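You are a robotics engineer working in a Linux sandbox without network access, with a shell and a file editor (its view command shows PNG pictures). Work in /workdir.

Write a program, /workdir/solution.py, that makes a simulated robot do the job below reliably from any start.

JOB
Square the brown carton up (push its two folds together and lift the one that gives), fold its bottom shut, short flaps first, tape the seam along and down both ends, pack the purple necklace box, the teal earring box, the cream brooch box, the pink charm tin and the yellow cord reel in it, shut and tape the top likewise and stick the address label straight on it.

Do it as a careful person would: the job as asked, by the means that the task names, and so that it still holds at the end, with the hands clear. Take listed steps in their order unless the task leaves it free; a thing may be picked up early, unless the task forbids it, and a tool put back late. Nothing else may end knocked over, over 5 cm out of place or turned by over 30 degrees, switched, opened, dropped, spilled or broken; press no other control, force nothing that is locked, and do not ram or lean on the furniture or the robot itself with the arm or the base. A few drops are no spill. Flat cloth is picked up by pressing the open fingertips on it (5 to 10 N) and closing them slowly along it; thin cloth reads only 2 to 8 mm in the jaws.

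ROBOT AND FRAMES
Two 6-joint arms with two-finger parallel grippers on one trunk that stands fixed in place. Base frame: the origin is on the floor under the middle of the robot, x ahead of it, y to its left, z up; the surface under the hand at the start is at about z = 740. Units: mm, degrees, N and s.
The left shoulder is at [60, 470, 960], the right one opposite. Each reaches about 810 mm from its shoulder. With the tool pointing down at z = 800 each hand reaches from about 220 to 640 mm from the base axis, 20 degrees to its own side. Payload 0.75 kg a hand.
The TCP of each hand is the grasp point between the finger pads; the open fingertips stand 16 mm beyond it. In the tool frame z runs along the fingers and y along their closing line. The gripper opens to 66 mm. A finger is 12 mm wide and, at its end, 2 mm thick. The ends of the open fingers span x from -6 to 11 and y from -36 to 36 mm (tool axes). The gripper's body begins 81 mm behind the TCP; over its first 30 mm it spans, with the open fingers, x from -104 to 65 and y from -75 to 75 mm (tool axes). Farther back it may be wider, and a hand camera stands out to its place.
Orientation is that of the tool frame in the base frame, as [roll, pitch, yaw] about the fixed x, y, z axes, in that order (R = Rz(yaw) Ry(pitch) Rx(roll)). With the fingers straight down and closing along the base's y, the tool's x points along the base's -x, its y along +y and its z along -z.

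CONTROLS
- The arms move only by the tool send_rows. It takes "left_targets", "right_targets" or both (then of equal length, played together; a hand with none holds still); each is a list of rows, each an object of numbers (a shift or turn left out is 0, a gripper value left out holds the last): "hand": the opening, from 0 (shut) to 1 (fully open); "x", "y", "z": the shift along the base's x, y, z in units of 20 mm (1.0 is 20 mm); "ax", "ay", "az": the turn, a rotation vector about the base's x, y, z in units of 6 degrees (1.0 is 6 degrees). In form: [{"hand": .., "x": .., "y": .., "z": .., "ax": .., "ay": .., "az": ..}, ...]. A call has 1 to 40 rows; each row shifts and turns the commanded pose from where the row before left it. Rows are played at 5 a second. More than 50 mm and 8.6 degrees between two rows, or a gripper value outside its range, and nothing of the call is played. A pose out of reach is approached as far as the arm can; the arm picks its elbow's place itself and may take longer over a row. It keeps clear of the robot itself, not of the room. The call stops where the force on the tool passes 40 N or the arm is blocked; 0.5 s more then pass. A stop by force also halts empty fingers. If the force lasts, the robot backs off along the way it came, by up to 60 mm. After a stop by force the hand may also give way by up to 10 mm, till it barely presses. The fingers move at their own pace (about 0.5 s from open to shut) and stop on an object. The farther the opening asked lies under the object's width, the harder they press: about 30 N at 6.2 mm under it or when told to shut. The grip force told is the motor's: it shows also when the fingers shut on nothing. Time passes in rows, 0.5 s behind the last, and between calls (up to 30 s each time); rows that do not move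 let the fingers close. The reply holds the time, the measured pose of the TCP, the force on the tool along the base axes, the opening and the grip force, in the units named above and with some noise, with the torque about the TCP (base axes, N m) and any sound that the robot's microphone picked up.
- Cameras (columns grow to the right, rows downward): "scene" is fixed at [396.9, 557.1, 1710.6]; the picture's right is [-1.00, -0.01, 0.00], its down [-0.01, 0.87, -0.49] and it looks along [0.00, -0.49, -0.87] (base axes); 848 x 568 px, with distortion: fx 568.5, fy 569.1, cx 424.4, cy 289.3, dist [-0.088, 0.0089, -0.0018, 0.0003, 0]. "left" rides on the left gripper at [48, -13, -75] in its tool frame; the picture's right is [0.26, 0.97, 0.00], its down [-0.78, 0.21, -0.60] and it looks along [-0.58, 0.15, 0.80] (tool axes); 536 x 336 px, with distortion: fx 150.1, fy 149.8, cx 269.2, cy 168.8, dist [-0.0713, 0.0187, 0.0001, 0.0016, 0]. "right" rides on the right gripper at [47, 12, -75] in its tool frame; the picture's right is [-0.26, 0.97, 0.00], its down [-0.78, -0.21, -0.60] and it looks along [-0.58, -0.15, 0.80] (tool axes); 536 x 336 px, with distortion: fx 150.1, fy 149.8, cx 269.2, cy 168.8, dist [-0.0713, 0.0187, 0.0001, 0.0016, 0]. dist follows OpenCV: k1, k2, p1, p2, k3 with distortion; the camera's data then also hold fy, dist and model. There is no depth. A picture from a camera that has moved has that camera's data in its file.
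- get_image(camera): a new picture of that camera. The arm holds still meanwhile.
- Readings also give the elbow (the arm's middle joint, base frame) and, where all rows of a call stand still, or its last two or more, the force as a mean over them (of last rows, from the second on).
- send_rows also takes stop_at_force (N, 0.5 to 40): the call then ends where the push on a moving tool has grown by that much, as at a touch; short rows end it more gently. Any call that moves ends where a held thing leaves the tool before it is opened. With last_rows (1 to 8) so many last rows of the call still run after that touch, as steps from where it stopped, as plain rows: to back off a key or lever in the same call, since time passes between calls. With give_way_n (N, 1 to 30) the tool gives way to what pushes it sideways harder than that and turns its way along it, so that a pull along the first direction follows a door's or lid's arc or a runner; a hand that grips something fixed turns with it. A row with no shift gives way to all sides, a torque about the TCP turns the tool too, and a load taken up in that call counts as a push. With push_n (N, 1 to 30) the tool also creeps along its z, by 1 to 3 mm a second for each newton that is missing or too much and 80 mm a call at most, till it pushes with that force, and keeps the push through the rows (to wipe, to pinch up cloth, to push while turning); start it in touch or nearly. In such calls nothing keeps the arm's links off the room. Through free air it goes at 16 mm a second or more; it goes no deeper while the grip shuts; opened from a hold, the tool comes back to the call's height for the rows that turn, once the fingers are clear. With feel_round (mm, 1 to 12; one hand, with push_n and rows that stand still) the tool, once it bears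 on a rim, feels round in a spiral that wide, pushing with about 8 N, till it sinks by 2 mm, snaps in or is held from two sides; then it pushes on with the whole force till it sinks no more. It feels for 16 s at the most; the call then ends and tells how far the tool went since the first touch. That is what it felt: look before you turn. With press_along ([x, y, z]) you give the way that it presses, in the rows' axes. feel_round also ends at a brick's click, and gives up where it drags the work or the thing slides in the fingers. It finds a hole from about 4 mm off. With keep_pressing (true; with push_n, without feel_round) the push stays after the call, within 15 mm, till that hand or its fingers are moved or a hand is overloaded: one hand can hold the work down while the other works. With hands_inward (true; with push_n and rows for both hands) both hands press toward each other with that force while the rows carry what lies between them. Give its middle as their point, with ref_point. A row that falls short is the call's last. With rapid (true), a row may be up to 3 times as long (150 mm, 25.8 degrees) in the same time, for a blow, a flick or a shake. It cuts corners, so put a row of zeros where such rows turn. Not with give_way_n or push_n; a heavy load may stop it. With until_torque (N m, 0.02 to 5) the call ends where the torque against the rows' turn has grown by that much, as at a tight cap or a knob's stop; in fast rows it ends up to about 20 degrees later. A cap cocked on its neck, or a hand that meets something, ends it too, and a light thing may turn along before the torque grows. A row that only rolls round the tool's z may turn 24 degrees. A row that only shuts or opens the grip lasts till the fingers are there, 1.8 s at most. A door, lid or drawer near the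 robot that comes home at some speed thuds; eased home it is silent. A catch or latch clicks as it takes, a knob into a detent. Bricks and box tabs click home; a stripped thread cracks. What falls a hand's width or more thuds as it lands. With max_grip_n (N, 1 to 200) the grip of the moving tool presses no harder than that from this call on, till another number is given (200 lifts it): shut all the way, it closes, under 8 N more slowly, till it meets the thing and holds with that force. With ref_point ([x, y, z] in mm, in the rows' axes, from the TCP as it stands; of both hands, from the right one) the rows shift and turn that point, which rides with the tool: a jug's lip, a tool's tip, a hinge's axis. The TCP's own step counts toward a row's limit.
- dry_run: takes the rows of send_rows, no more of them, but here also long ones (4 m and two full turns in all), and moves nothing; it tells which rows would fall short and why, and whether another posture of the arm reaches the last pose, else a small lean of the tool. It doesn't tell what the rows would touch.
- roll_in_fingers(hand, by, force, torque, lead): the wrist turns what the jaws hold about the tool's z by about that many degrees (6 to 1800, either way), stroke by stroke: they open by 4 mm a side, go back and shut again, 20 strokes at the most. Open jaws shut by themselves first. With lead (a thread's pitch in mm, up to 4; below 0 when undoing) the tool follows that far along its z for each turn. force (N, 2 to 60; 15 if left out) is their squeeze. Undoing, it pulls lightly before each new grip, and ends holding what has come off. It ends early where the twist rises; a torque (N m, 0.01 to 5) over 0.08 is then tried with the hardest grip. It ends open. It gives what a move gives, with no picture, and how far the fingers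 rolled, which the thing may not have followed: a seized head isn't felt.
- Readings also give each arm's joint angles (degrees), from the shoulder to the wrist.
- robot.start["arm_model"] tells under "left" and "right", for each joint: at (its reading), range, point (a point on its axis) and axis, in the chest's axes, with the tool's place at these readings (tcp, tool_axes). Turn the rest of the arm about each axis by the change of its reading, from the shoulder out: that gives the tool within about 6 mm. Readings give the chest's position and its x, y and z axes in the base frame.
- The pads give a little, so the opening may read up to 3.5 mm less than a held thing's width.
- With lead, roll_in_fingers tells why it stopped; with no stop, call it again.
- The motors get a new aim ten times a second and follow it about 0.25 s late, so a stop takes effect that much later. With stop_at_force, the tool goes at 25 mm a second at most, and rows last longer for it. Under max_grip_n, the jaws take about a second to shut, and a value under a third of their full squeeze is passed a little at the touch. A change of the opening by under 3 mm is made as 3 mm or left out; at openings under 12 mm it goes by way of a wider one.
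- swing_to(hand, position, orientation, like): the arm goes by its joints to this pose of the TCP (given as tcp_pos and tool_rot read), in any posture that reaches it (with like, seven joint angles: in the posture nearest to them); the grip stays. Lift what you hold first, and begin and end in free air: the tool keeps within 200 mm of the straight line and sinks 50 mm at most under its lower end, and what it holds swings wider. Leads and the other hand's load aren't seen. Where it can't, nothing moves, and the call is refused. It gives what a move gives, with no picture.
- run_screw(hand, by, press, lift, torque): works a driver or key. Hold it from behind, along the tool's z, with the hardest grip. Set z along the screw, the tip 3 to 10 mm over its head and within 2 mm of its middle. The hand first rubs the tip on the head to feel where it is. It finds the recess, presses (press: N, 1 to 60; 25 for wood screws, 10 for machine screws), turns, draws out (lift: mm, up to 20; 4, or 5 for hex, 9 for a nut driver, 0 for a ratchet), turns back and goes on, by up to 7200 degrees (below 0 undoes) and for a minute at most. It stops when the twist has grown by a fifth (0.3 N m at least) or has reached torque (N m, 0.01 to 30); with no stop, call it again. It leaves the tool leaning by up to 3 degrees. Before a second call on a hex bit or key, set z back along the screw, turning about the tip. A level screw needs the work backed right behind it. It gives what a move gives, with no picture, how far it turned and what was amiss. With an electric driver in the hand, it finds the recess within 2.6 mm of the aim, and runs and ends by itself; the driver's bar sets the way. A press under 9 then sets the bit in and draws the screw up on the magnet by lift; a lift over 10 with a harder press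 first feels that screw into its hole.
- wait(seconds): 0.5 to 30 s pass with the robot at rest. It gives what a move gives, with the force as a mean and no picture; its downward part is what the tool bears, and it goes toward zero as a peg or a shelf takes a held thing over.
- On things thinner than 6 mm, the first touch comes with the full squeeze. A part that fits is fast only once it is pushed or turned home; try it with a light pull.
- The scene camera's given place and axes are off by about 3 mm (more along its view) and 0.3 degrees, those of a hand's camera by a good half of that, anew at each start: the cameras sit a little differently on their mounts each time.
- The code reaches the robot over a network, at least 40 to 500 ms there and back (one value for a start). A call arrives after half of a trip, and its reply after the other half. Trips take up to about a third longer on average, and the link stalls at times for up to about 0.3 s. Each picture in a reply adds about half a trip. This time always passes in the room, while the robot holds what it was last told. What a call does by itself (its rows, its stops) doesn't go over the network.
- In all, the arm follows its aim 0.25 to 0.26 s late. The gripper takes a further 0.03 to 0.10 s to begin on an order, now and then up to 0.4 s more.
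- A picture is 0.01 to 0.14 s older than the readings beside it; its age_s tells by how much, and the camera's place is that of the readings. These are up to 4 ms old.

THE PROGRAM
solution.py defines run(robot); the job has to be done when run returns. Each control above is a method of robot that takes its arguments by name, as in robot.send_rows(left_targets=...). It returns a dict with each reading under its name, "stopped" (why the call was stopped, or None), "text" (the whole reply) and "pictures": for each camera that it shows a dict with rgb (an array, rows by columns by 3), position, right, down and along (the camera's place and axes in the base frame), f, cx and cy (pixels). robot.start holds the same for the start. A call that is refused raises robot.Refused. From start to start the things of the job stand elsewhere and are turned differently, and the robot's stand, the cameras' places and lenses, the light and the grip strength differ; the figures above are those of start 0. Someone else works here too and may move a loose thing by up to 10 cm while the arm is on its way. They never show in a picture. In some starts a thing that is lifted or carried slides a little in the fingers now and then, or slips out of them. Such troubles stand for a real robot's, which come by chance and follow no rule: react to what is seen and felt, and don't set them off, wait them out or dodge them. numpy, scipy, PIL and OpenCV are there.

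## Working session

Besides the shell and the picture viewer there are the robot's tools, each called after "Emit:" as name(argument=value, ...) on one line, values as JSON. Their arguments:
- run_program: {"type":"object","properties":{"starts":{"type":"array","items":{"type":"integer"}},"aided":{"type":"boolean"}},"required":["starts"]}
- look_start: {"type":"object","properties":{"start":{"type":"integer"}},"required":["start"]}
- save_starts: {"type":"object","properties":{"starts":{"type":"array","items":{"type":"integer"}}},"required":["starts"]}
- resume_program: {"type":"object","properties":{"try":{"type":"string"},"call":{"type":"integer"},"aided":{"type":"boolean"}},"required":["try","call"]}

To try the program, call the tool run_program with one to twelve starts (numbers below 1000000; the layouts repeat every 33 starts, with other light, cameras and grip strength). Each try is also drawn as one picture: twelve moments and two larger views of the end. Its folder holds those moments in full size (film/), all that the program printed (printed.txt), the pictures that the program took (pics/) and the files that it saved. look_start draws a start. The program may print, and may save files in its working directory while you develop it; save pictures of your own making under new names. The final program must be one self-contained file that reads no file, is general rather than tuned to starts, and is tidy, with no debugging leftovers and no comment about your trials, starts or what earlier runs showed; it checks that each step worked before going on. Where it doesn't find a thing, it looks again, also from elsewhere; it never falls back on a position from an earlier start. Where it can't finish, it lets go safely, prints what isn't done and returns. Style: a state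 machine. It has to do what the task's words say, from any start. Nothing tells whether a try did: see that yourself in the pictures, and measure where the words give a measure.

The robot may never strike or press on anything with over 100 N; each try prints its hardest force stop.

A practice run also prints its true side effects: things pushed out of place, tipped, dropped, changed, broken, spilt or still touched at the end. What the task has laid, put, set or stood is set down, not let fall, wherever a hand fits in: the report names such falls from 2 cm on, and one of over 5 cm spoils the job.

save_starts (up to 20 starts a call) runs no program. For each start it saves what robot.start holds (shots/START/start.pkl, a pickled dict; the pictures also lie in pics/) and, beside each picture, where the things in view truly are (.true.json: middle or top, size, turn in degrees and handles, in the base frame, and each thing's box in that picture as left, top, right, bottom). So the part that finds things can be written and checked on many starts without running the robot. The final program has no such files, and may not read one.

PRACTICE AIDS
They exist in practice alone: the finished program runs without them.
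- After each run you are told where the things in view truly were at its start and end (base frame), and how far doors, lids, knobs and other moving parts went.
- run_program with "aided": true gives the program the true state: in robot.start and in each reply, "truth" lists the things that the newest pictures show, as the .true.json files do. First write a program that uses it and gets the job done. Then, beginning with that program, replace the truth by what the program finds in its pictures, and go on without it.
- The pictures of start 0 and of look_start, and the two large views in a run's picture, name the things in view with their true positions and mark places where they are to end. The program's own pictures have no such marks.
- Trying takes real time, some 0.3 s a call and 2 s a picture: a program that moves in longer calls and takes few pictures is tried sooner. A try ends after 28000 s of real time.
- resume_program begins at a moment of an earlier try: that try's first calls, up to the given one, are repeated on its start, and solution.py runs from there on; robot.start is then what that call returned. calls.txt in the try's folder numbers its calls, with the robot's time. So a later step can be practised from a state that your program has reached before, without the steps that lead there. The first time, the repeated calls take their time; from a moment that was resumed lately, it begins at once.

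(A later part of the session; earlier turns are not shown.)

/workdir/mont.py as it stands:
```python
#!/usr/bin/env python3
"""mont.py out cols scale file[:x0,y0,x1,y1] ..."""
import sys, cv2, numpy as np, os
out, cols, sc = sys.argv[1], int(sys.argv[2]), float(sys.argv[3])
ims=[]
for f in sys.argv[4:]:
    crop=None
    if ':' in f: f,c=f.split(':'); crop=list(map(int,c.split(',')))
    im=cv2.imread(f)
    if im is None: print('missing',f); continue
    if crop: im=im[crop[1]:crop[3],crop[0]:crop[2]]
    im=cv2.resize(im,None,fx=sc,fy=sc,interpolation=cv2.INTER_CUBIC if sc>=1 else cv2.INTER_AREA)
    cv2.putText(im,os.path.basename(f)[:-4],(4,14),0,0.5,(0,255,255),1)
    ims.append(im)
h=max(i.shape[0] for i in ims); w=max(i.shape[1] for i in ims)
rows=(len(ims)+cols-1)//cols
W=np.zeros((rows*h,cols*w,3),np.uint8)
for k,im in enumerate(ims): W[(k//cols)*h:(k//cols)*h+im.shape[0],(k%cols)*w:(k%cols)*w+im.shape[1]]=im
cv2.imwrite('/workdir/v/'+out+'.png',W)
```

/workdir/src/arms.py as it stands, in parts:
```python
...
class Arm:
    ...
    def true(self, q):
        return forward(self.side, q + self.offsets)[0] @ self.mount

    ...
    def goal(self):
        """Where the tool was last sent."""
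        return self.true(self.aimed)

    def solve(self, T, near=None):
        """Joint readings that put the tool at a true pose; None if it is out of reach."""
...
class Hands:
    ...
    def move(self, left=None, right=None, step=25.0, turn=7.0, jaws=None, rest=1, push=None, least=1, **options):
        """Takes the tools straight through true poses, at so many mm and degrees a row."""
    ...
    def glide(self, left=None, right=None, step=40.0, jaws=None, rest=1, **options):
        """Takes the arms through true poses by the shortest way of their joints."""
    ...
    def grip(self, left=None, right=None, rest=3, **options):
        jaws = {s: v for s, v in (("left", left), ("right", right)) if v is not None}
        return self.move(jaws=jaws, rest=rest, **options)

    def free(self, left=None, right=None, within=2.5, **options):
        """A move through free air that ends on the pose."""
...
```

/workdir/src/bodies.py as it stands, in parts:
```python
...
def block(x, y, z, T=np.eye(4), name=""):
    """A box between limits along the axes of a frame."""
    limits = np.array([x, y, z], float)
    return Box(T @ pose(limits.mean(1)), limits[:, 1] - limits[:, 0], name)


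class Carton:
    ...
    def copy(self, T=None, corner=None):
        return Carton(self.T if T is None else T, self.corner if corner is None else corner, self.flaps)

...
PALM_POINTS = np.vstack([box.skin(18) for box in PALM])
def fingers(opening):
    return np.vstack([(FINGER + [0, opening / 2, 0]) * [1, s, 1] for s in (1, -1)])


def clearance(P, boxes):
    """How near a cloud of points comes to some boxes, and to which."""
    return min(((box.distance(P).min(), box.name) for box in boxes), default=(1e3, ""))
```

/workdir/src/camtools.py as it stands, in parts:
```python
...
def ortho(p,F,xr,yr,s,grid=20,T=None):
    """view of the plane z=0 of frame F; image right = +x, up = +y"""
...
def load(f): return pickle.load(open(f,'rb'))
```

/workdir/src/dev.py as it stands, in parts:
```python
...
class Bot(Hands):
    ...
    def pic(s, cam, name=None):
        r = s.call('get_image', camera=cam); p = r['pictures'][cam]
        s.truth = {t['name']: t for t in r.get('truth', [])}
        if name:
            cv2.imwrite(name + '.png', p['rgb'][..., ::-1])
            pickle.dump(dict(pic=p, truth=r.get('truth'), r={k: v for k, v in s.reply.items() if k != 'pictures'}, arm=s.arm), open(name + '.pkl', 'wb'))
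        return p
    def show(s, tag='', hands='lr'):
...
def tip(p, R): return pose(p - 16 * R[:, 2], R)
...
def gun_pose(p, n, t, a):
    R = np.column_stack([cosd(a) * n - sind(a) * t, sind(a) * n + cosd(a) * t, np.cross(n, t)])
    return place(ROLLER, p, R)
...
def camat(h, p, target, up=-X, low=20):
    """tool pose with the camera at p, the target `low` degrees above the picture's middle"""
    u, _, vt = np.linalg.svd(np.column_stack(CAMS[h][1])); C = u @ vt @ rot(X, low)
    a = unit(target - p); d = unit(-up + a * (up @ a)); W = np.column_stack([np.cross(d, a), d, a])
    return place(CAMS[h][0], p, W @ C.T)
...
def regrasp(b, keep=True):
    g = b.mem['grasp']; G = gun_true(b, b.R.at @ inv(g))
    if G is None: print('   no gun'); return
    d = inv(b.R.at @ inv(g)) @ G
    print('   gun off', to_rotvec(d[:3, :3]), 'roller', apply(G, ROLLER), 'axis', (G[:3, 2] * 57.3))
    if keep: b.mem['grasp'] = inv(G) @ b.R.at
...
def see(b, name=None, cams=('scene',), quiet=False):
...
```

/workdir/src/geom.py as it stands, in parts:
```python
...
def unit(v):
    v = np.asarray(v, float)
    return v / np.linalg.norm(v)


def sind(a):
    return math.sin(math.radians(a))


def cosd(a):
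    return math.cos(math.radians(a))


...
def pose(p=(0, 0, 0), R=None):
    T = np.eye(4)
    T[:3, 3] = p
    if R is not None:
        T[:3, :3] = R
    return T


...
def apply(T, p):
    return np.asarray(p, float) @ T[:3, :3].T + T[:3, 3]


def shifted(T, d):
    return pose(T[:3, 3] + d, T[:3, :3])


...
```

View /workdir/v/m.png

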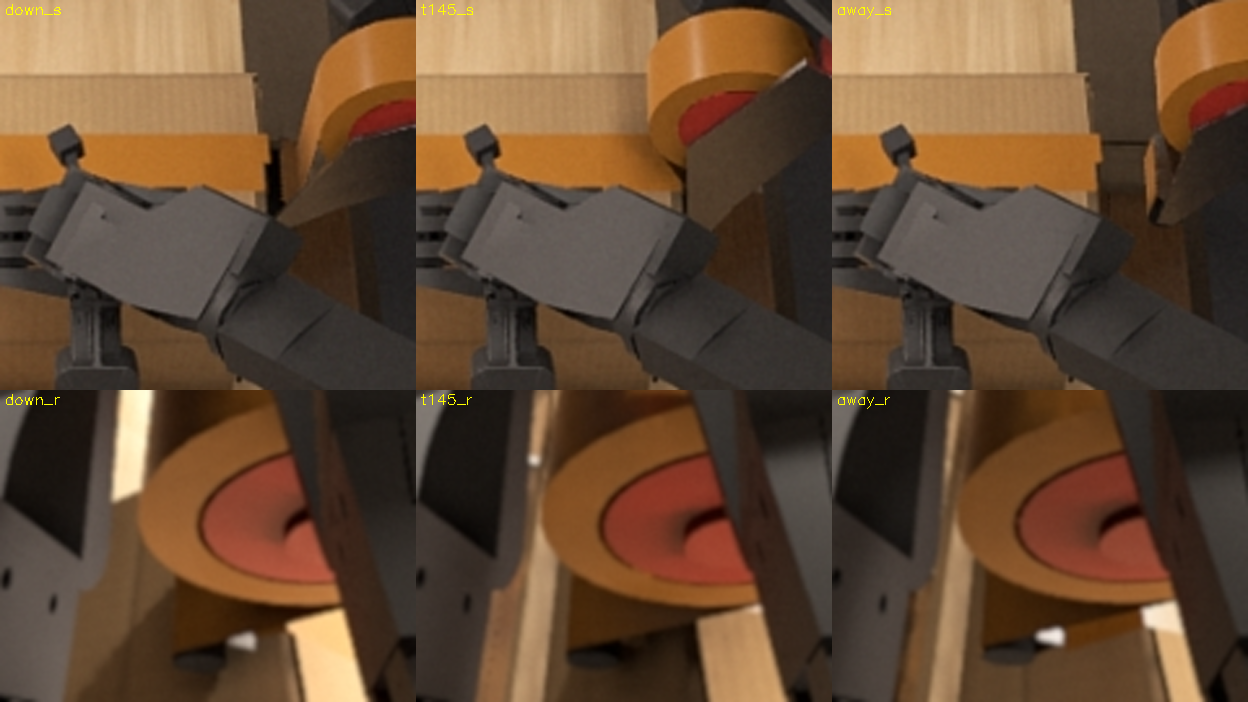

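```bash
cd /workdir
cat > solution.py <<'E'
import sys; sys.path.insert(0,'/workdir/src')
from dev import *
def run(robot):
    b=Bot(robot); c=see(b,'s'); regrasp(b)
    o=c.T[:3,3].copy(); top=918.3; far=o[0]+113.5; near=o[0]-113.5
    P=lambda x,y,z,a: gun_pose(vec(x,y,z),Z,-X,a)@b.mem['grasp']
    b.move(right=[P(near-40,-50,980,150),P(near+40,-130,1000,170)],step=15,turn=5)
    b.move(left=shifted(b.L.goal,Z*30),push=dict(left=0*Z),step=8)
    # look at far wall
    T=camat('left',vec(far+90,40,930),vec(far,-42,880),up=Z,low=15); print(b.L.solve(T))
    b.glide(left=[shifted(b.L.goal,vec(0,80,80)),T]); see(b,'far',('left','scene'))
    T=camat('left',vec(near-80,60,960),vec(near,-42,880),up=Z,low=15); print(b.L.solve(T))
    b.glide(left=[shifted(b.L.goal,vec(-30,80,100)),shifted(T,vec(0,60,60)),T]); see(b,'near',('left','scene'))
E
```

```text
(no output)
```

Emit:
resume_program(try="047_start0", call=226, aided=true)

```text
start 0: the program crashed; ended at 389 s after 3 calls; force stops 0; side effects: order gun is still touched; picture: runs/048_start0/film.png
truly, at the start (base frame, mm): brown carton middle [484.0, 89.0, 742.0], turned -87.0 degrees; purple necklace box middle [355.0, 327.0, 765.0], turned 92.0 degrees; teal earring box middle [459.0, 288.0, 767.0], turned 92.0 degrees; cream brooch box middle [451.0, 381.0, 766.0], turned 92.0 degrees; pink charm tin middle [558.0, 296.0, 768.0], turned 95.0 degrees; yellow cord reel middle [551.0, 390.0, 769.0], turned 95.0 degrees; address label middle [405.0, -452.0, 815.0], turned -93.0 degrees; brown carton back bottom flap middle [402.0, -65.0, 751.0], turned to 0.0 degrees (shut 90.0, open 0.0); brown carton back wall middle [491.0, -61.0, 751.0], turned to 178.0 degrees (shut 90.0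, open 0.0); brown carton front bottom flap middle [396.0, 85.0, 742.0], turned to 0.0 degrees (shut 90.0, open 0.0); brown carton left bottom flap middle [398.0, 120.0, 748.0], turned to 0.0 degrees (shut 90.0, open 0.0); brown carton back top flap middle [580.0, -57.0, 751.0], turned to 0.0 degrees (shut 90.0, open 0.0); brown carton left wall middle [483.0, 124.0, 748.0], turned to 2.0 degrees (shut 90.0, open 0.0); red tape gun middle [450.0, -293.0, 769.0], turned -3.0 degrees; grey project board middle [460.0, 336.0, 745.0], turned 95.0 degrees; brown carton front top flap middle [573.0, 92.0, 742.0], turned to 0.0 degrees (shut 90.0, open 0.0)
truly, at the end (base frame, mm): brown carton middle [375.0, -116.0, 866.0], turned 1.0 degrees; purple necklace box middle [355.0, 327.0, 765.0], turned 92.0 degrees; brown carton inside top [373.0, -39.0, 911.0], turned 1.0 degrees; teal earring box middle [457.0, 308.0, 767.0], turned 93.0 degrees; cream brooch box middle [451.0, 381.0, 766.0], turned 92.0 degrees; pink charm tin middle [558.0, 296.0, 768.0], turned 95.0 degrees; yellow cord reel middle [551.0, 390.0, 769.0], turned 95.0 degrees; address label middle [405.0, -452.0, 815.0], turned -93.0 degrees; brown carton back bottom flap middle [378.0, -1.0, 917.0], turned to 90.3 degrees (shut 90.0, open 0.0); red tape gun middle [328.0, -131.0, 1151.0], turned 2.0 degrees; brown carton back wall middle [377.0, 38.0, 866.0], turned to 92.2 degrees (shut 90.0, open 0.0); brown carton right bottom flap middle [450.0, -36.0, 913.0], turned to 90.3 degrees (shut 90.0, open 0.0); brown carton front bottom flap middle [374.0, -78.0, 917.0], turned to 90.1 degrees (shut 90.0, open 0.0); brown carton left bottom flap middle [302.0, -42.0, 913.0], turned to 90.2 degrees (shut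 90.0, open 0.0); brown carton right wall middle [488.0, -37.0, 866.0], turned to 87.8 degrees (shut 90.0, open 0.0); brown carton back top flap middle [377.0, 36.0, 778.0], turned to 1.9 degrees (shut 90.0, open 0.0)
truly, parts that move: brown carton back bottom flap turns from 90 (shut) to 0 (open) degrees: 0 at the start, 0 to 90.3 on the way, 90.3 at the end; brown carton back wall turns from 90 (shut) to 0 (open) degrees: 178 at the start, 92.2 to 178 on the way, 92.2 at the end; brown carton front bottom flap turns from 90 (shut) to 0 (open) degrees: 0 at the start, 0 to 90.2 on the way, 90.1 at the end; brown carton left bottom flap turns from 90 (shut) to 0 (open) degrees: 0 at the start, 0 to 90.2 on the way, 90.2 at the end; brown carton back top flap turns from 90 (shut) to 0 (open) degrees: 0 at the start, 0 to 1.9 on the way, 1.9 at the end; brown carton left wall turns from 90 (shut) to 0 (open) degrees: 2 at the start, 2 to 87.8 on the way, 87.8 at the end; brown carton front top flap turns from 90 (shut) to 0 (open) degrees: 0 at the start, 0 to 0 on the way, 0 at the end; brown carton right bottom flap turns from 90 (shut) to 0 (open) degrees: 90.3 at the start, 90.3 to 90.3 on the way, 90.3 at the end
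    s c=378,-41,866 x=-1.00,-0.02,-0.00 z=0.00,0.00,-1.00 th=87.8 B=90,90,90,90 T=0,0,1,-0 err=0.6
   gun off [-0.2 -2.2  0.4] roller [212.5 -50.7 880.6] axis [ -1.6 -57.2   2.1]
None
Traceback (most recent call last):
  File "solution.py", line 11, in run
    b.glide(left=[shifted(b.L.goal,vec(0,80,80)),T]); see(b,'far',('left','scene'))
    ~~~~~~~^^^^^^^^^^^^^^^^^^^^^^^^^^^^^^^^^^^^^^^^^
  File "/workdir/src/arms.py", line 200, in glide
    raise Trouble(f"the {s} hand cannot reach {np.round(T[:3, 3])}")
arms.Trouble: the left hand cannot reach [526. -10. 879.]
```

```bash
cd /workdir
cat > exp/l1.py <<'E'
import sys; sys.path.insert(0,'/workdir/src')
from camtools import *
import json
ims=[]
for s in range(33):
    st=pickle.load(open(f'/workdir/shots/{s}/start.pkl','rb')); p=st['pictures']['scene']
    F=pose((0,0,740),np.column_stack([-Y,X,Z]))
    im=ortho(p,F,(-600,700),(200,950),0.245,grid=0)
    for x in (300,400,500,600,700): cv2.line(im,(0,int((950-x)*.245)),(8,int((950-x)*.245)),(0,0,255),1)
    cv2.line(im,(0,int((950-650)*.245)),(400,int((950-650)*.245)),(0,0,255),1); cv2.line(im,(int(600*.245),0),(int(600*.245),400),(0,0,255),1)
    cv2.putText(im,str(s),(2,14),0,0.5,(255,255,255),2); ims.append(im)
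    th={t['name']:t for t in json.load(open(f'/workdir/shots/{s}/pics/000_scene.true.json'))['things']}
    it=[t for k,t in th.items() if any(w in k for w in('box','tin','reel'))]
    print(s,[ (k[:5],*map(int,th[k]['centre'][:2]),int(th[k]['yaw'])) for k in('brown carton','grey project board','red tape gun','address label') if k in th], len(it),'dmax',int(max(np.hypot(t['centre'][0]-60,t['centre'][1]-470) for t in it)), 'ymin',int(min(t['centre'][1] for t in it)))
ims+= [ims[0]*0]*3
cv2.imwrite('/workdir/v/m.png',np.vstack([np.hstack(ims[i:i+4]) for i in range(0,20,4)]))
cv2.imwrite('/workdir/v/m1.png',np.vstack([np.hstack(ims[i:i+4]) for i in range(20,36,4)]))
E
python3 exp/l1.py | tr -d "()'[]"
```

```text
0 brown, 484, 89, -87, grey , 460, 336, 95, red t, 450, -293, -3, addre, 405, -452, -93 5 dmax 527 ymin 288
1 brown, 412, 28, -78, addre, 353, -465, -112 5 dmax 587 ymin 236
2 brown, 468, 55, -91, grey , 383, 347, 4, addre, 331, -503, -92 5 dmax 432 ymin 249
3 brown, 419, 63, -73, grey , 512, 374, 114, addre, 367, -423, -120 5 dmax 568 ymin 328
4 brown, 480, -10, -90, grey , 453, 215, 91, addre, 404, -510, -90 5 dmax 574 ymin 167
5 brown, 493, 100, -93, grey , 584, 364, -107, addre, 342, -514, -65 5 dmax 639 ymin 318
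6 brown, 457, 46, -125, grey , 436, 341, -84, addre, 314, -462, -95 5 dmax 494 ymin 285
7 brown, 456, 14, -82, grey , 525, 333, -129, red t, 425, -317, -1, addre, 376, -467, -104 5 dmax 583 ymin 267
8 brown, 439, 102, -79, grey , 489, 388, 70, addre, 447, -462, -76 5 dmax 538 ymin 311
9 brown, 417, 33, -69, grey , 573, 354, -119, addre, 428, -488, -55 5 dmax 627 ymin 303
10 brown, 380, 63, -89, grey , 468, 352, -110, addre, 354, -460, -90 5 dmax 529 ymin 307
11 brown, 421, 55, -86, addre, 454, -429, -89 5 dmax 592 ymin 277
12 brown, 436, 58, -71, grey , 523, 384, -19, addre, 379, -427, -111 5 dmax 516 ymin 280
13 brown, 424, 11, -93, addre, 393, -562, -56 5 dmax 669 ymin 202
14 grey , 464, 392, 46, addre, 397, -435, -82 5 dmax 516 ymin 292
15 brown, 389, 63, -83, addre, 405, -442, -76 5 dmax 560 ymin 298
16 brown, 462, 27, -91, addre, 335, -466, -108 5 dmax 649 ymin 273
17 brown, 430, 40, -90, grey , 519, 335, 45, addre, 406, -486, -120 5 dmax 583 ymin 234
18 brown, 372, 98, -93, grey , 552, 341, 92, addre, 328, -414, -80 5 dmax 613 ymin 293
19 brown, 390, 26, -84, grey , 601, 332, 172, addre, 335, -468, -112 5 dmax 606 ymin 228
20 brown, 403, 39, -89, addre, 393, -484, -63 5 dmax 639 ymin 271
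21 brown, 430, 40, -90, grey , 428, 362, 119, addre, 354, -460, -90 5 dmax 485 ymin 312
22 brown, 409, 80, -109, addre, 347, -483, -103 5 dmax 545 ymin 318
23 brown, 430, 40, -90, grey , 538, 306, -102, addre, 354, -460, -90 5 dmax 609 ymin 260
24 brown, 407, -24, -58, grey , 442, 306, -117, addre, 421, -523, -120 5 dmax 520 ymin 259
25 brown, 447, 36, -93, addre, 364, -470, -109 5 dmax 631 ymin 326
26 grey , 560, 337, 167, addre, 410, -505, -100 5 dmax 570 ymin 235
27 brown, 437, -24, -77, grey , 446, 278, 57, addre, 410, -547, -84 5 dmax 531 ymin 186
28 brown, 480, 40, -90, grey , 496, 337, -176, addre, 475, -485, -66 5 dmax 502 ymin 232
29 brown, 430, 40, -90, grey , 510, 344, 136, red t, 457, -287, 2, addre, 414, -463, -105 5 dmax 557 ymin 268
30 brown, 440, 64, -113, addre, 356, -415, -117 5 dmax 624 ymin 332
31 brown, 420, 101, -107, grey , 534, 400, 4, addre, 333, -454, -79 5 dmax 550 ymin 302
32 brown, 380, 70, -68, grey , 504, 388, 25, addre, 361, -402, -92 5 dmax 546 ymin 282
```

View /workdir/v/m.png

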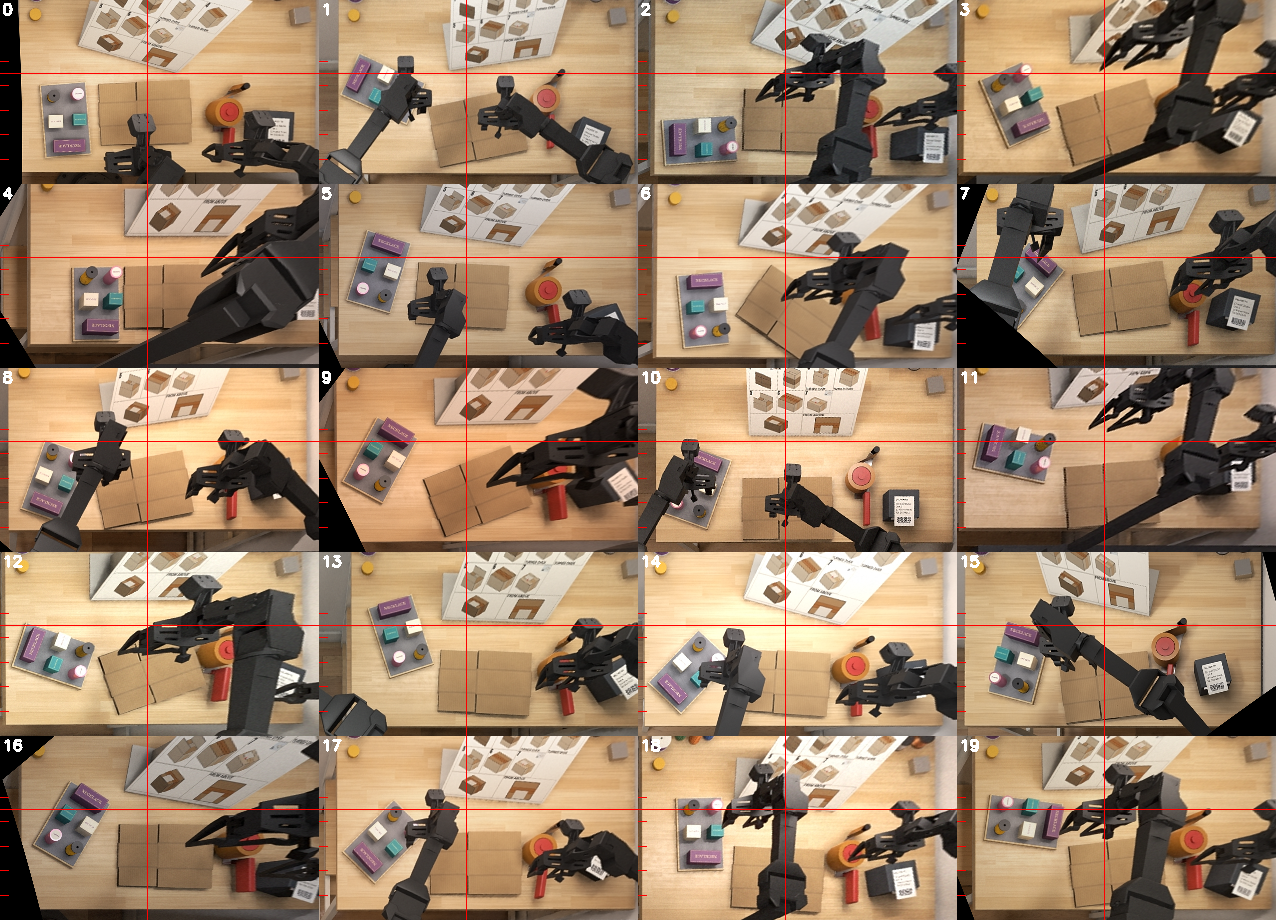

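```bash
cd /workdir; cat > solution.py <<'E'
import sys; sys.path.insert(0,'/workdir/src')
from dev import *
def run(robot):
    b=Bot(robot); see(b,'s'); L=vec(405,-452,815)
    b.glide(left=pose((330,400,1060),aim(-Z,x=-X)),right=pose((300,-200,1060),aim(-Z,x=-X)))
    k=0
    for cam,tg in ((L+vec(-50,130,50),L+vec(-30,0,-20)),(L+vec(-130,70,110),L+vec(-30,0,-10)),(L+vec(-60,0,150),L+vec(-20,0,0))):
        best=None
        for low in (15,25,35):
          for up in (Z,X,X+Z,Y+Z,Z-Y,Z-X):
            T=camat('right',cam,tg,up=unit(up),low=low); q=b.R.solve(T)
            if q is None: continue
            P=apply(T,np.vstack([PALM_POINTS,fingers(66)]))
            obs=[block((-400,180),(-600,600),(0,833)),block((230,900),(-700,600),(0,740)),block((340,480),(-520,-385),(740,816)),block((297,610),(-360,-230),(740,798))]
            c=clearance(P,obs)[0]
            if c>10 and (best is None or np.abs(q-b.R.q).max()<best[0]): best=np.abs(q-b.R.q).max(),T,c,low
        print(cam,best and (best[0],best[2],best[3]))
        if best:
            b.glide(right=[shifted(best[1],Z*120),best[1]]); b.pic('right','f%d'%k); k+=1; b.glide(right=shifted(best[1],Z*120))
    print(b.truth.keys())
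E
```

```text
(no output)
```

Emit:
run_program(starts=[0], aided=true)

```text
start 0: the program ran to its end; ended at 17 s after 8 calls; force stops 0; side effects: none; picture: runs/049_start0/film.png
truly, at the start (base frame, mm): brown carton middle [484.0, 89.0, 742.0], turned -87.0 degrees; purple necklace box middle [355.0, 327.0, 765.0], turned 92.0 degrees; teal earring box middle [459.0, 288.0, 767.0], turned 92.0 degrees; cream brooch box middle [451.0, 381.0, 766.0], turned 92.0 degrees; pink charm tin middle [558.0, 296.0, 768.0], turned 95.0 degrees; yellow cord reel middle [551.0, 390.0, 769.0], turned 95.0 degrees; address label middle [405.0, -452.0, 815.0], turned -93.0 degrees; brown carton back bottom flap middle [402.0, -65.0, 751.0], turned to 0.0 degrees (shut 90.0, open 0.0); brown carton back wall middle [491.0, -61.0, 751.0], turned to 178.0 degrees (shut 90.0, open 0.0); brown carton front bottom flap middle [396.0, 85.0, 742.0], turned to 0.0 degrees (shut 90.0, open 0.0); brown carton left bottom flap middle [398.0, 120.0, 748.0], turned to 0.0 degrees (shut 90.0, open 0.0); brown carton back top flap middle [580.0, -57.0, 751.0], turned to 0.0 degrees (shut 90.0, open 0.0); brown carton left wall middle [483.0, 124.0, 748.0], turned to 2.0 degrees (shut 90.0, open 0.0); red tape gun middle [450.0, -293.0, 769.0], turned -3.0 degrees; grey project board middle [460.0, 336.0, 745.0], turned 95.0 degrees; brown carton front top flap middle [573.0, 92.0, 742.0], turned to 0.0 degrees (shut 90.0, open 0.0)
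truly, at the end (base frame, mm): brown carton middle [484.0, 89.0, 742.0], turned -87.0 degrees; purple necklace box middle [355.0, 327.0, 765.0], turned 92.0 degrees; brown carton inside top [440.0, 87.0, 818.0], turned -87.0 degrees; teal earring box middle [459.0, 288.0, 767.0], turned 92.0 degrees; cream brooch box middle [451.0, 381.0, 766.0], turned 92.0 degrees; pink charm tin middle [558.0, 296.0, 768.0], turned 95.0 degrees; yellow cord reel middle [551.0, 390.0, 769.0], turned 95.0 degrees; address label middle [405.0, -452.0, 815.0], turned -93.0 degrees; label feeder middle [431.0, -453.0, 777.0], turned -93.0 degrees; red tape gun middle [450.0, -293.0, 769.0], turned -3.0 degrees; grey project board middle [460.0, 336.0, 745.0], turned 95.0 degrees; brown carton left bottom flap middle [398.0, 120.0, 748.0], turned to 0.0 degrees (shut 90.0, open 0.0); brown carton left wall middle [483.0, 124.0, 748.0], turned to 2.0 degrees (shut 90.0, open 0.0)
truly, parts that move: brown carton back bottom flap turns from 90 (shut) to 0 (open) degrees: 0 at the start, 0 to 0 on the way, 0 at the end; brown carton back wall turns from 90 (shut) to 0 (open) degrees: 178 at the start, 178 to 178 on the way, 178 at the end; brown carton front bottom flap turns from 90 (shut) to 0 (open) degrees: 0 at the start, 0 to 0 on the way, 0 at the end; brown carton left bottom flap turns from 90 (shut) to 0 (open) degrees: 0 at the start, 0 to 0 on the way, 0 at the end; brown carton back top flap turns from 90 (shut) to 0 (open) degrees: 0 at the start, 0 to 0 on the way, 0 at the end; brown carton left wall turns from 90 (shut) to 0 (open) degrees: 2 at the start, 2 to 2 on the way, 2 at the end; brown carton front top flap turns from 90 (shut) to 0 (open) degrees: 0 at the start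, 0 to 0 on the way, 0 at the end; brown carton right wall turns from 90 (shut) to 0 (open) degrees: 2 at the start, 2 to 2 on the way, 2 at the end
    s c=488,14,746 x=-0.04,1.00,-0.00 z=1.00,0.04,0.00 th=2.0 B=0,0,0,0 T=0,0,0,0 err=0.6
[ 355. -322.  865.] None
[ 275. -382.  925.] (np.float64(56.449118278412975), np.float64(29.69009740613815), 15)
[ 345. -452.  965.] (np.float64(49.57154692684798), np.float64(67.37532437152197), 35)
dict_keys(['brown carton', 'purple necklace box', 'teal earring box', 'cream brooch box', 'pink charm tin', 'yellow cord reel', 'address label', 'label feeder', 'red tape gun', 'grey project board', 'brown carton right bottom flap', 'brown carton right wall', 'brown carton back bottom flap', 'brown carton left bottom flap', 'brown carton back wall', 'brown carton left wall'])
```

```bash
cd /workdir; R=runs/049_start0; python3 mont.py m 2 2.2 $R/f0.png:130,20,420,260 $R/f1.png:130,0,420,240
```

```text
(no output)
```

View /workdir/v/m.png

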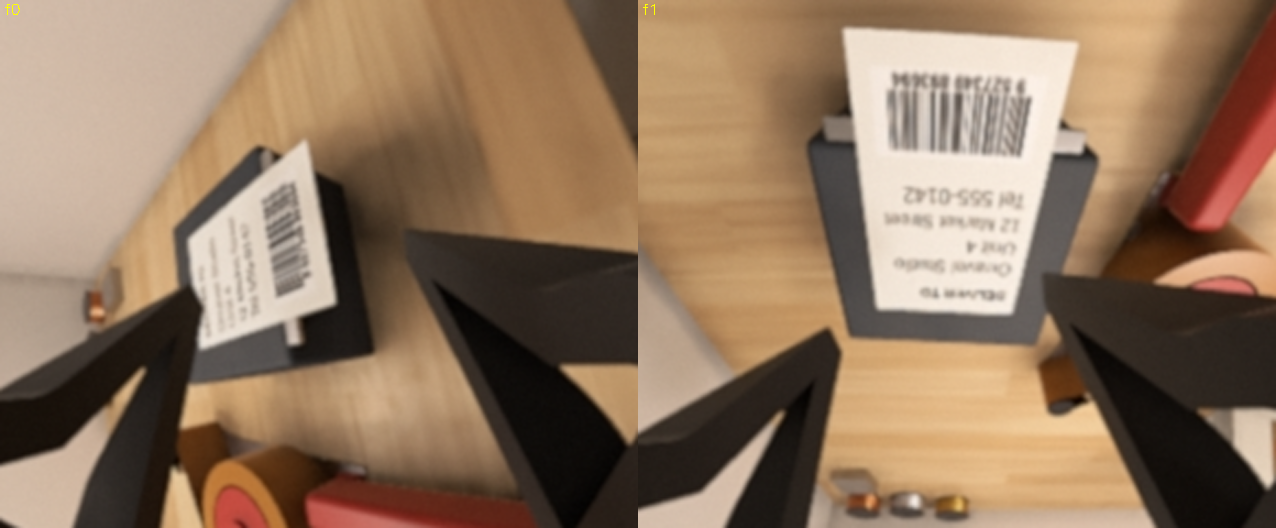

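```bash
cd /workdir; cat > solution.py <<'E'
import sys; sys.path.insert(0,'/workdir/src')
from dev import *
def lab(b,n,cams=('scene','right')):
    see(b,n,cams,quiet=1); t=b.truth.get('address label'); f=b.truth.get('label feeder')
    b.show(n,'r'); print('    ',t and {k:v for k,v in t.items() if k not in('name','box')}, f and f['centre'])
def run(robot):
    b=Bot(robot); see(b,'s'); F=pose((405,-452,815),rot(Z,-3))
    for hd,tilt in ((-40,30),):
        z=rot(Z,hd)@vec(cosd(tilt),0,-sind(tilt))
        for sx in (1,-1):
            R=F[:3,:3]@aim(z,x=sx*np.cross(Z,z)); T=tip(apply(F,(-41,18,0)),R); print(sx,b.R.solve(T),b.R.solve(shifted(T,-R[:,2]*30)))
    R=F[:3,:3]@aim(z,x=np.cross(Z,z)); T=tip(apply(F,(-41,18,0)),R)
    pre=shifted(T,-unit(R[:,2]*[1,1,0])*35)
    b.glide(right=[shifted(pre,Z*130),shifted(pre,Z*40)],jaws=dict(right=30)); b.free(right=pre,step=10); lab(b,'pre')
    b.move(right=T,step=6); lab(b,'in')
    b.grip(right=0,rest=5); lab(b,'grip')
    b.move(right=shifted(T,vec(-20,0,15)),step=4); lab(b,'p1')
    b.move(right=shifted(T,vec(-30,10,60)),step=6); lab(b,'p2')
    b.move(right=shifted(T,vec(30,120,120)),step=10); lab(b,'p3')
E
```

```text
(no output)
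```

Emit:
resume_program(try="049_start0", call=8, aided=true)

```text
start 0: the program ran to its end; ended at 50 s after 22 calls; force stops 0; side effects: order label is still touched; picture: runs/050_start0/film.png
truly, at the start (base frame, mm): brown carton middle [484.0, 89.0, 742.0], turned -87.0 degrees; purple necklace box middle [355.0, 327.0, 765.0], turned 92.0 degrees; teal earring box middle [459.0, 288.0, 767.0], turned 92.0 degrees; cream brooch box middle [451.0, 381.0, 766.0], turned 92.0 degrees; pink charm tin middle [558.0, 296.0, 768.0], turned 95.0 degrees; yellow cord reel middle [551.0, 390.0, 769.0], turned 95.0 degrees; address label middle [405.0, -452.0, 815.0], turned -93.0 degrees; brown carton back bottom flap middle [402.0, -65.0, 751.0], turned to 0.0 degrees (shut 90.0, open 0.0); brown carton back wall middle [491.0, -61.0, 751.0], turned to 178.0 degrees (shut 90.0, open 0.0); brown carton front bottom flap middle [396.0, 85.0, 742.0], turned to 0.0 degrees (shut 90.0, open 0.0); brown carton left bottom flap middle [398.0, 120.0, 748.0], turned to 0.0 degrees (shut 90.0, open 0.0); brown carton back top flap middle [580.0, -57.0, 751.0], turned to 0.0 degrees (shut 90.0, open 0.0); brown carton left wall middle [483.0, 124.0, 748.0], turned to 2.0 degrees (shut 90.0, open 0.0); red tape gun middle [450.0, -293.0, 769.0], turned -3.0 degrees; grey project board middle [460.0, 336.0, 745.0], turned 95.0 degrees; brown carton front top flap middle [573.0, 92.0, 742.0], turned to 0.0 degrees (shut 90.0, open 0.0)
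truly, at the end (base frame, mm): brown carton middle [484.0, 89.0, 742.0], turned -87.0 degrees; purple necklace box middle [355.0, 327.0, 765.0], turned 92.0 degrees; brown carton inside top [440.0, 87.0, 818.0], turned -87.0 degrees; teal earring box middle [459.0, 288.0, 767.0], turned 92.0 degrees; cream brooch box middle [451.0, 381.0, 766.0], turned 92.0 degrees; pink charm tin middle [558.0, 296.0, 768.0], turned 95.0 degrees; yellow cord reel middle [551.0, 390.0, 769.0], turned 95.0 degrees; address label middle [426.0, -326.0, 899.0], turned -102.0 degrees; red tape gun middle [450.0, -293.0, 769.0], turned -3.0 degrees; label feeder middle [431.0, -453.0, 777.0], turned -93.0 degrees; brown carton back bottom flap middle [402.0, -65.0, 751.0], turned to 0.0 degrees (shut 90.0, open 0.0); brown carton right wall middle [493.0, -96.0, 744.0], turned to 2.0 degrees (shut 90.0, open 0.0); brown carton back wall middle [491.0, -61.0, 751.0], turned to 178.0 degrees (shut 90.0, open 0.0); grey project board middle [460.0, 336.0, 745.0], turned 95.0 degrees; brown carton back top flap middle [580.0, -57.0, 751.0], turned to 0.0 degrees (shut 90.0, open 0.0); brown carton left bottom flap middle [398.0, 120.0, 748.0], turned to 0.0 degrees (shut 90.0, open 0.0)
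truly, parts that move: brown carton back bottom flap turns from 90 (shut) to 0 (open) degrees: 0 at the start, 0 to 0 on the way, 0 at the end; brown carton back wall turns from 90 (shut) to 0 (open) degrees: 178 at the start, 178 to 178 on the way, 178 at the end; brown carton front bottom flap turns from 90 (shut) to 0 (open) degrees: 0 at the start, 0 to 0 on the way, 0 at the end; brown carton left bottom flap turns from 90 (shut) to 0 (open) degrees: 0 at the start, 0 to 0 on the way, 0 at the end; brown carton back top flap turns from 90 (shut) to 0 (open) degrees: 0 at the start, 0 to 0 on the way, 0 at the end; brown carton left wall turns from 90 (shut) to 0 (open) degrees: 2 at the start, 2 to 2 on the way, 2 at the end; brown carton front top flap turns from 90 (shut) to 0 (open) degrees: 0 at the start, 0 to 0 on the way, 0 at the end; brown carton right wall turns from 90 (shut) to 0 (open) degrees: 2 at the start, 2 to 2 on the way, 2 at the end
    s c=488,14,746 x=-0.04,1.00,0.00 z=1.00,0.04,0.00 th=2.0 B=0,0,0,0 T=0,0,0,0 err=0.4
1 [  45.4   22.1  146.   -90.    60.9 -104.8] [  51.8   18.3  146.4  -81.8   62.8 -108.6]
-1 [ 45.3  22.6 143.4 -87.2  62.   71.9] [ 51.5  18.9 143.8 -79.7  64.2  68.5]
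[15] pre | R p=330,-399,823 e=1,-0,-0 r=-0,0,0 F=-2,-2,-10 j=30
     {'centre': [405.0, -452.0, 815.0], 'size': [76.0, 114.0, 0.0], 'yaw': -93.0, 'tilt': 0, 'foot_top_z': [814.0, 816.0]} [431.0, -453.0, 777.0]
[18] in | R p=356,-420,822 e=1,3,-1 r=0,0,0 F=2,3,-10 j=30
     {'centre': [405.0, -452.0, 815.0], 'size': [76.0, 114.0, 0.0], 'yaw': -93.0, 'tilt': 0, 'foot_top_z': [814.0, 816.0]} [431.0, -453.0, 777.0]
[21] grip | R p=357,-420,829 e=2,2,6 r=1,-1,-1 F=-8,4,5 j=3
     {'centre': [405.0, -452.0, 821.0], 'size': [76.0, 114.0, 0.0], 'yaw': -93.0, 'tilt': 0, 'foot_top_z': [815.0, 827.0]} [431.0, -453.0, 777.0]
[24] p1 | R p=338,-421,838 e=3,1,-0 r=0,-0,-0 F=6,5,-12 j=0
     {'centre': [387.0, -451.0, 826.0], 'size': [76.0, 114.0, 0.0], 'yaw': -90.0, 'tilt': 7, 'foot_top_z': [814.0, 838.0]} [431.0, -453.0, 777.0]
[27] p2 | R p=325,-413,882 e=0,-0,-1 r=0,0,0 F=2,-2,-11 j=0
     {'centre': [370.0, -442.0, 849.0], 'size': [76.0, 114.0, 0.0], 'yaw': -98.0, 'tilt': 31, 'foot_top_z': [815.0, 882.0]} [431.0, -453.0, 777.0]
[30] p3 | R p=386,-302,943 e=1,0,0 r=0,0,0 F=-5,-10,1 j=0
     {'centre': [425.0, -325.0, 899.0], 'size': [76.0, 114.0, 0.0], 'yaw': -102.0, 'tilt': 46, 'foot_top_z': [854.0, 944.0]} [431.0, -453.0, 777.0]
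```

```bash
cd /workdir; R=runs/050_start0; C=340,40,520,170; python3 mont.py m 3 2.35 $R/grip_s.png:$C $R/p2_s.png:$C $R/p3_s.png:340,90,520,220;  cp v/m.png v/m1.png; C=130,60,430,280; python3 mont.py m 3 1.41 $R/pre_r.png:$C $R/in_r.png:$C $R/grip_r.png:$C $R/p1_r.png:$C $R/p2_r.png:$C $R/p3_r.png:$C; python3 -c "
import cv2,numpy as np
a=cv2.imread('v/m1.png');b=cv2.imread('v/m.png');b=cv2.resize(b,(a.shape[1],int(b.shape[0]*a.shape[1]/b.shape[1])));cv2.imwrite('v/m.png',np.vstack([a,b]))"
```

```text
(no output)
```

View /workdir/v/m.png

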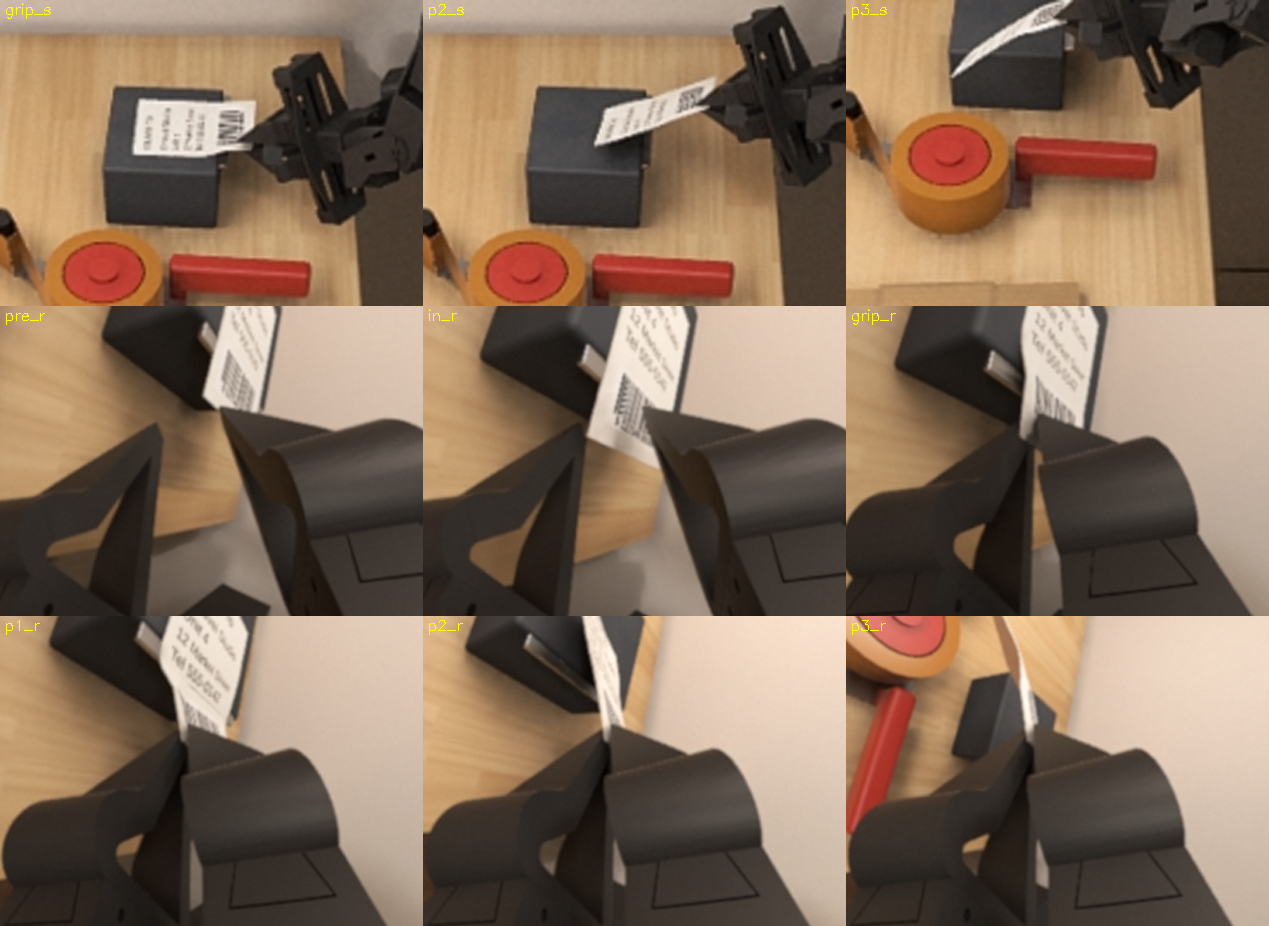

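```bash
cd /workdir
cat > solution.py <<'E'
import sys; sys.path.insert(0,'/workdir/src')
from dev import *
def lab(b,n,cams=('scene','right')):
    see(b,n,cams,quiet=1); t=b.truth.get('address label')
    b.show(n,'r'); print('    ',t and {k:v for k,v in t.items() if k not in('name','box','size')})
def run(robot):
    b=Bot(robot); see(b,'s'); R0=b.R.goal[:3,:3]
    # label frame in the tool: normal = closing line, length = old x projected
    n=R0[:,1]*np.sign(R0[2,1]); l=rot(Z,-3)@X; l=unit(l-n*(l@n)); Lr=np.column_stack([l,np.cross(n,l),n])
    H=lambda p,pitch: tip(p,rot(Y,pitch)@Lr.T@R0)
    b.glide(right=[shifted(b.R.goal,Z*30),H(vec(440,-60,900),35)]); lab(b,'air')
    b.move(right=H(vec(440,-60,856),55),step=8); lab(b,'a')
    b.move(right=H(vec(455,-60,800),55),step=5); lab(b,'b')
    b.move(right=H(vec(440,-60,760),55),step=5); lab(b,'c')
    b.grip(right=14,rest=5); lab(b,'open')
    b.move(right=H(vec(410,-60,770),55),step=4); lab(b,'back')
    b.move(right=H(vec(400,-60,860),55),step=10); lab(b,'up')
E
```

```text
(no output)
```

Emit:
resume_program(try="050_start0", call=30, aided=true)

```text
start 0: the program crashed; ended at 50 s after 0 calls; force stops 0; side effects: order label is still touched; picture: runs/051_start0/film.png
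truly, at the start (base frame, mm): brown carton middle [484.0, 89.0, 742.0], turned -87.0 degrees; purple necklace box middle [355.0, 327.0, 765.0], turned 92.0 degrees; teal earring box middle [459.0, 288.0, 767.0], turned 92.0 degrees; cream brooch box middle [451.0, 381.0, 766.0], turned 92.0 degrees; pink charm tin middle [558.0, 296.0, 768.0], turned 95.0 degrees; yellow cord reel middle [551.0, 390.0, 769.0], turned 95.0 degrees; address label middle [405.0, -452.0, 815.0], turned -93.0 degrees; brown carton back bottom flap middle [402.0, -65.0, 751.0], turned to 0.0 degrees (shut 90.0, open 0.0); brown carton back wall middle [491.0, -61.0, 751.0], turned to 178.0 degrees (shut 90.0, open 0.0); brown carton front bottom flap middle [396.0, 85.0, 742.0], turned to 0.0 degrees (shut 90.0, open 0.0); brown carton left bottom flap middle [398.0, 120.0, 748.0], turned to 0.0 degrees (shut 90.0, open 0.0); brown carton back top flap middle [580.0, -57.0, 751.0], turned to 0.0 degrees (shut 90.0, open 0.0); brown carton left wall middle [483.0, 124.0, 748.0], turned to 2.0 degrees (shut 90.0, open 0.0); red tape gun middle [450.0, -293.0, 769.0], turned -3.0 degrees; grey project board middle [460.0, 336.0, 745.0], turned 95.0 degrees; brown carton front top flap middle [573.0, 92.0, 742.0], turned to 0.0 degrees (shut 90.0, open 0.0)
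truly, at the end (base frame, mm): brown carton middle [484.0, 89.0, 742.0], turned -87.0 degrees; purple necklace box middle [355.0, 327.0, 765.0], turned 92.0 degrees; brown carton inside top [440.0, 87.0, 818.0], turned -87.0 degrees; teal earring box middle [459.0, 288.0, 767.0], turned 92.0 degrees; cream brooch box middle [451.0, 381.0, 766.0], turned 92.0 degrees; pink charm tin middle [558.0, 296.0, 768.0], turned 95.0 degrees; yellow cord reel middle [551.0, 390.0, 769.0], turned 95.0 degrees; address label middle [426.0, -326.0, 899.0], turned -102.0 degrees; red tape gun middle [450.0, -293.0, 769.0], turned -3.0 degrees; label feeder middle [431.0, -453.0, 777.0], turned -93.0 degrees; brown carton back bottom flap middle [402.0, -65.0, 751.0], turned to 0.0 degrees (shut 90.0, open 0.0); brown carton right wall middle [493.0, -96.0, 744.0], turned to 2.0 degrees (shut 90.0, open 0.0); brown carton back wall middle [491.0, -61.0, 751.0], turned to 178.0 degrees (shut 90.0, open 0.0); grey project board middle [460.0, 336.0, 745.0], turned 95.0 degrees; brown carton back top flap middle [580.0, -57.0, 751.0], turned to 0.0 degrees (shut 90.0, open 0.0); brown carton left bottom flap middle [398.0, 120.0, 748.0], turned to 0.0 degrees (shut 90.0, open 0.0)
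truly, parts that move: brown carton back bottom flap turns from 90 (shut) to 0 (open) degrees: 0 at the start, 0 to 0 on the way, 0 at the end; brown carton back wall turns from 90 (shut) to 0 (open) degrees: 178 at the start, 178 to 178 on the way, 178 at the end; brown carton front bottom flap turns from 90 (shut) to 0 (open) degrees: 0 at the start, 0 to 0 on the way, 0 at the end; brown carton left bottom flap turns from 90 (shut) to 0 (open) degrees: 0 at the start, 0 to 0 on the way, 0 at the end; brown carton back top flap turns from 90 (shut) to 0 (open) degrees: 0 at the start, 0 to 0 on the way, 0 at the end; brown carton left wall turns from 90 (shut) to 0 (open) degrees: 2 at the start, 2 to 2 on the way, 2 at the end; brown carton front top flap turns from 90 (shut) to 0 (open) degrees: 0 at the start, 0 to 0 on the way, 0 at the end; brown carton right bottom flap turns from 90 (shut) to 0 (open) degrees: -0 at the start, -0 to -0 on the way, -0 at the end
Traceback (most recent call last):
  File "solution.py", line 7, in run
    b=Bot(robot); see(b,'s'); R0=b.R.goal[:3,:3]
  File "/workdir/src/dev.py", line 19, in __init__
    st = pickle.load(open(nearest(robot.start), 'rb')); s.arm = st['arm']; s.mem = st['mem']; s.n = st['n']
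                          ~~~~~~~^^^^^^^^^^^^^
  File "/workdir/src/dev.py", line 14, in nearest
    return '/workdir/states/' + min(c)[2]
                                ~~~^^^
ValueError: min() iterable argument is empty
```

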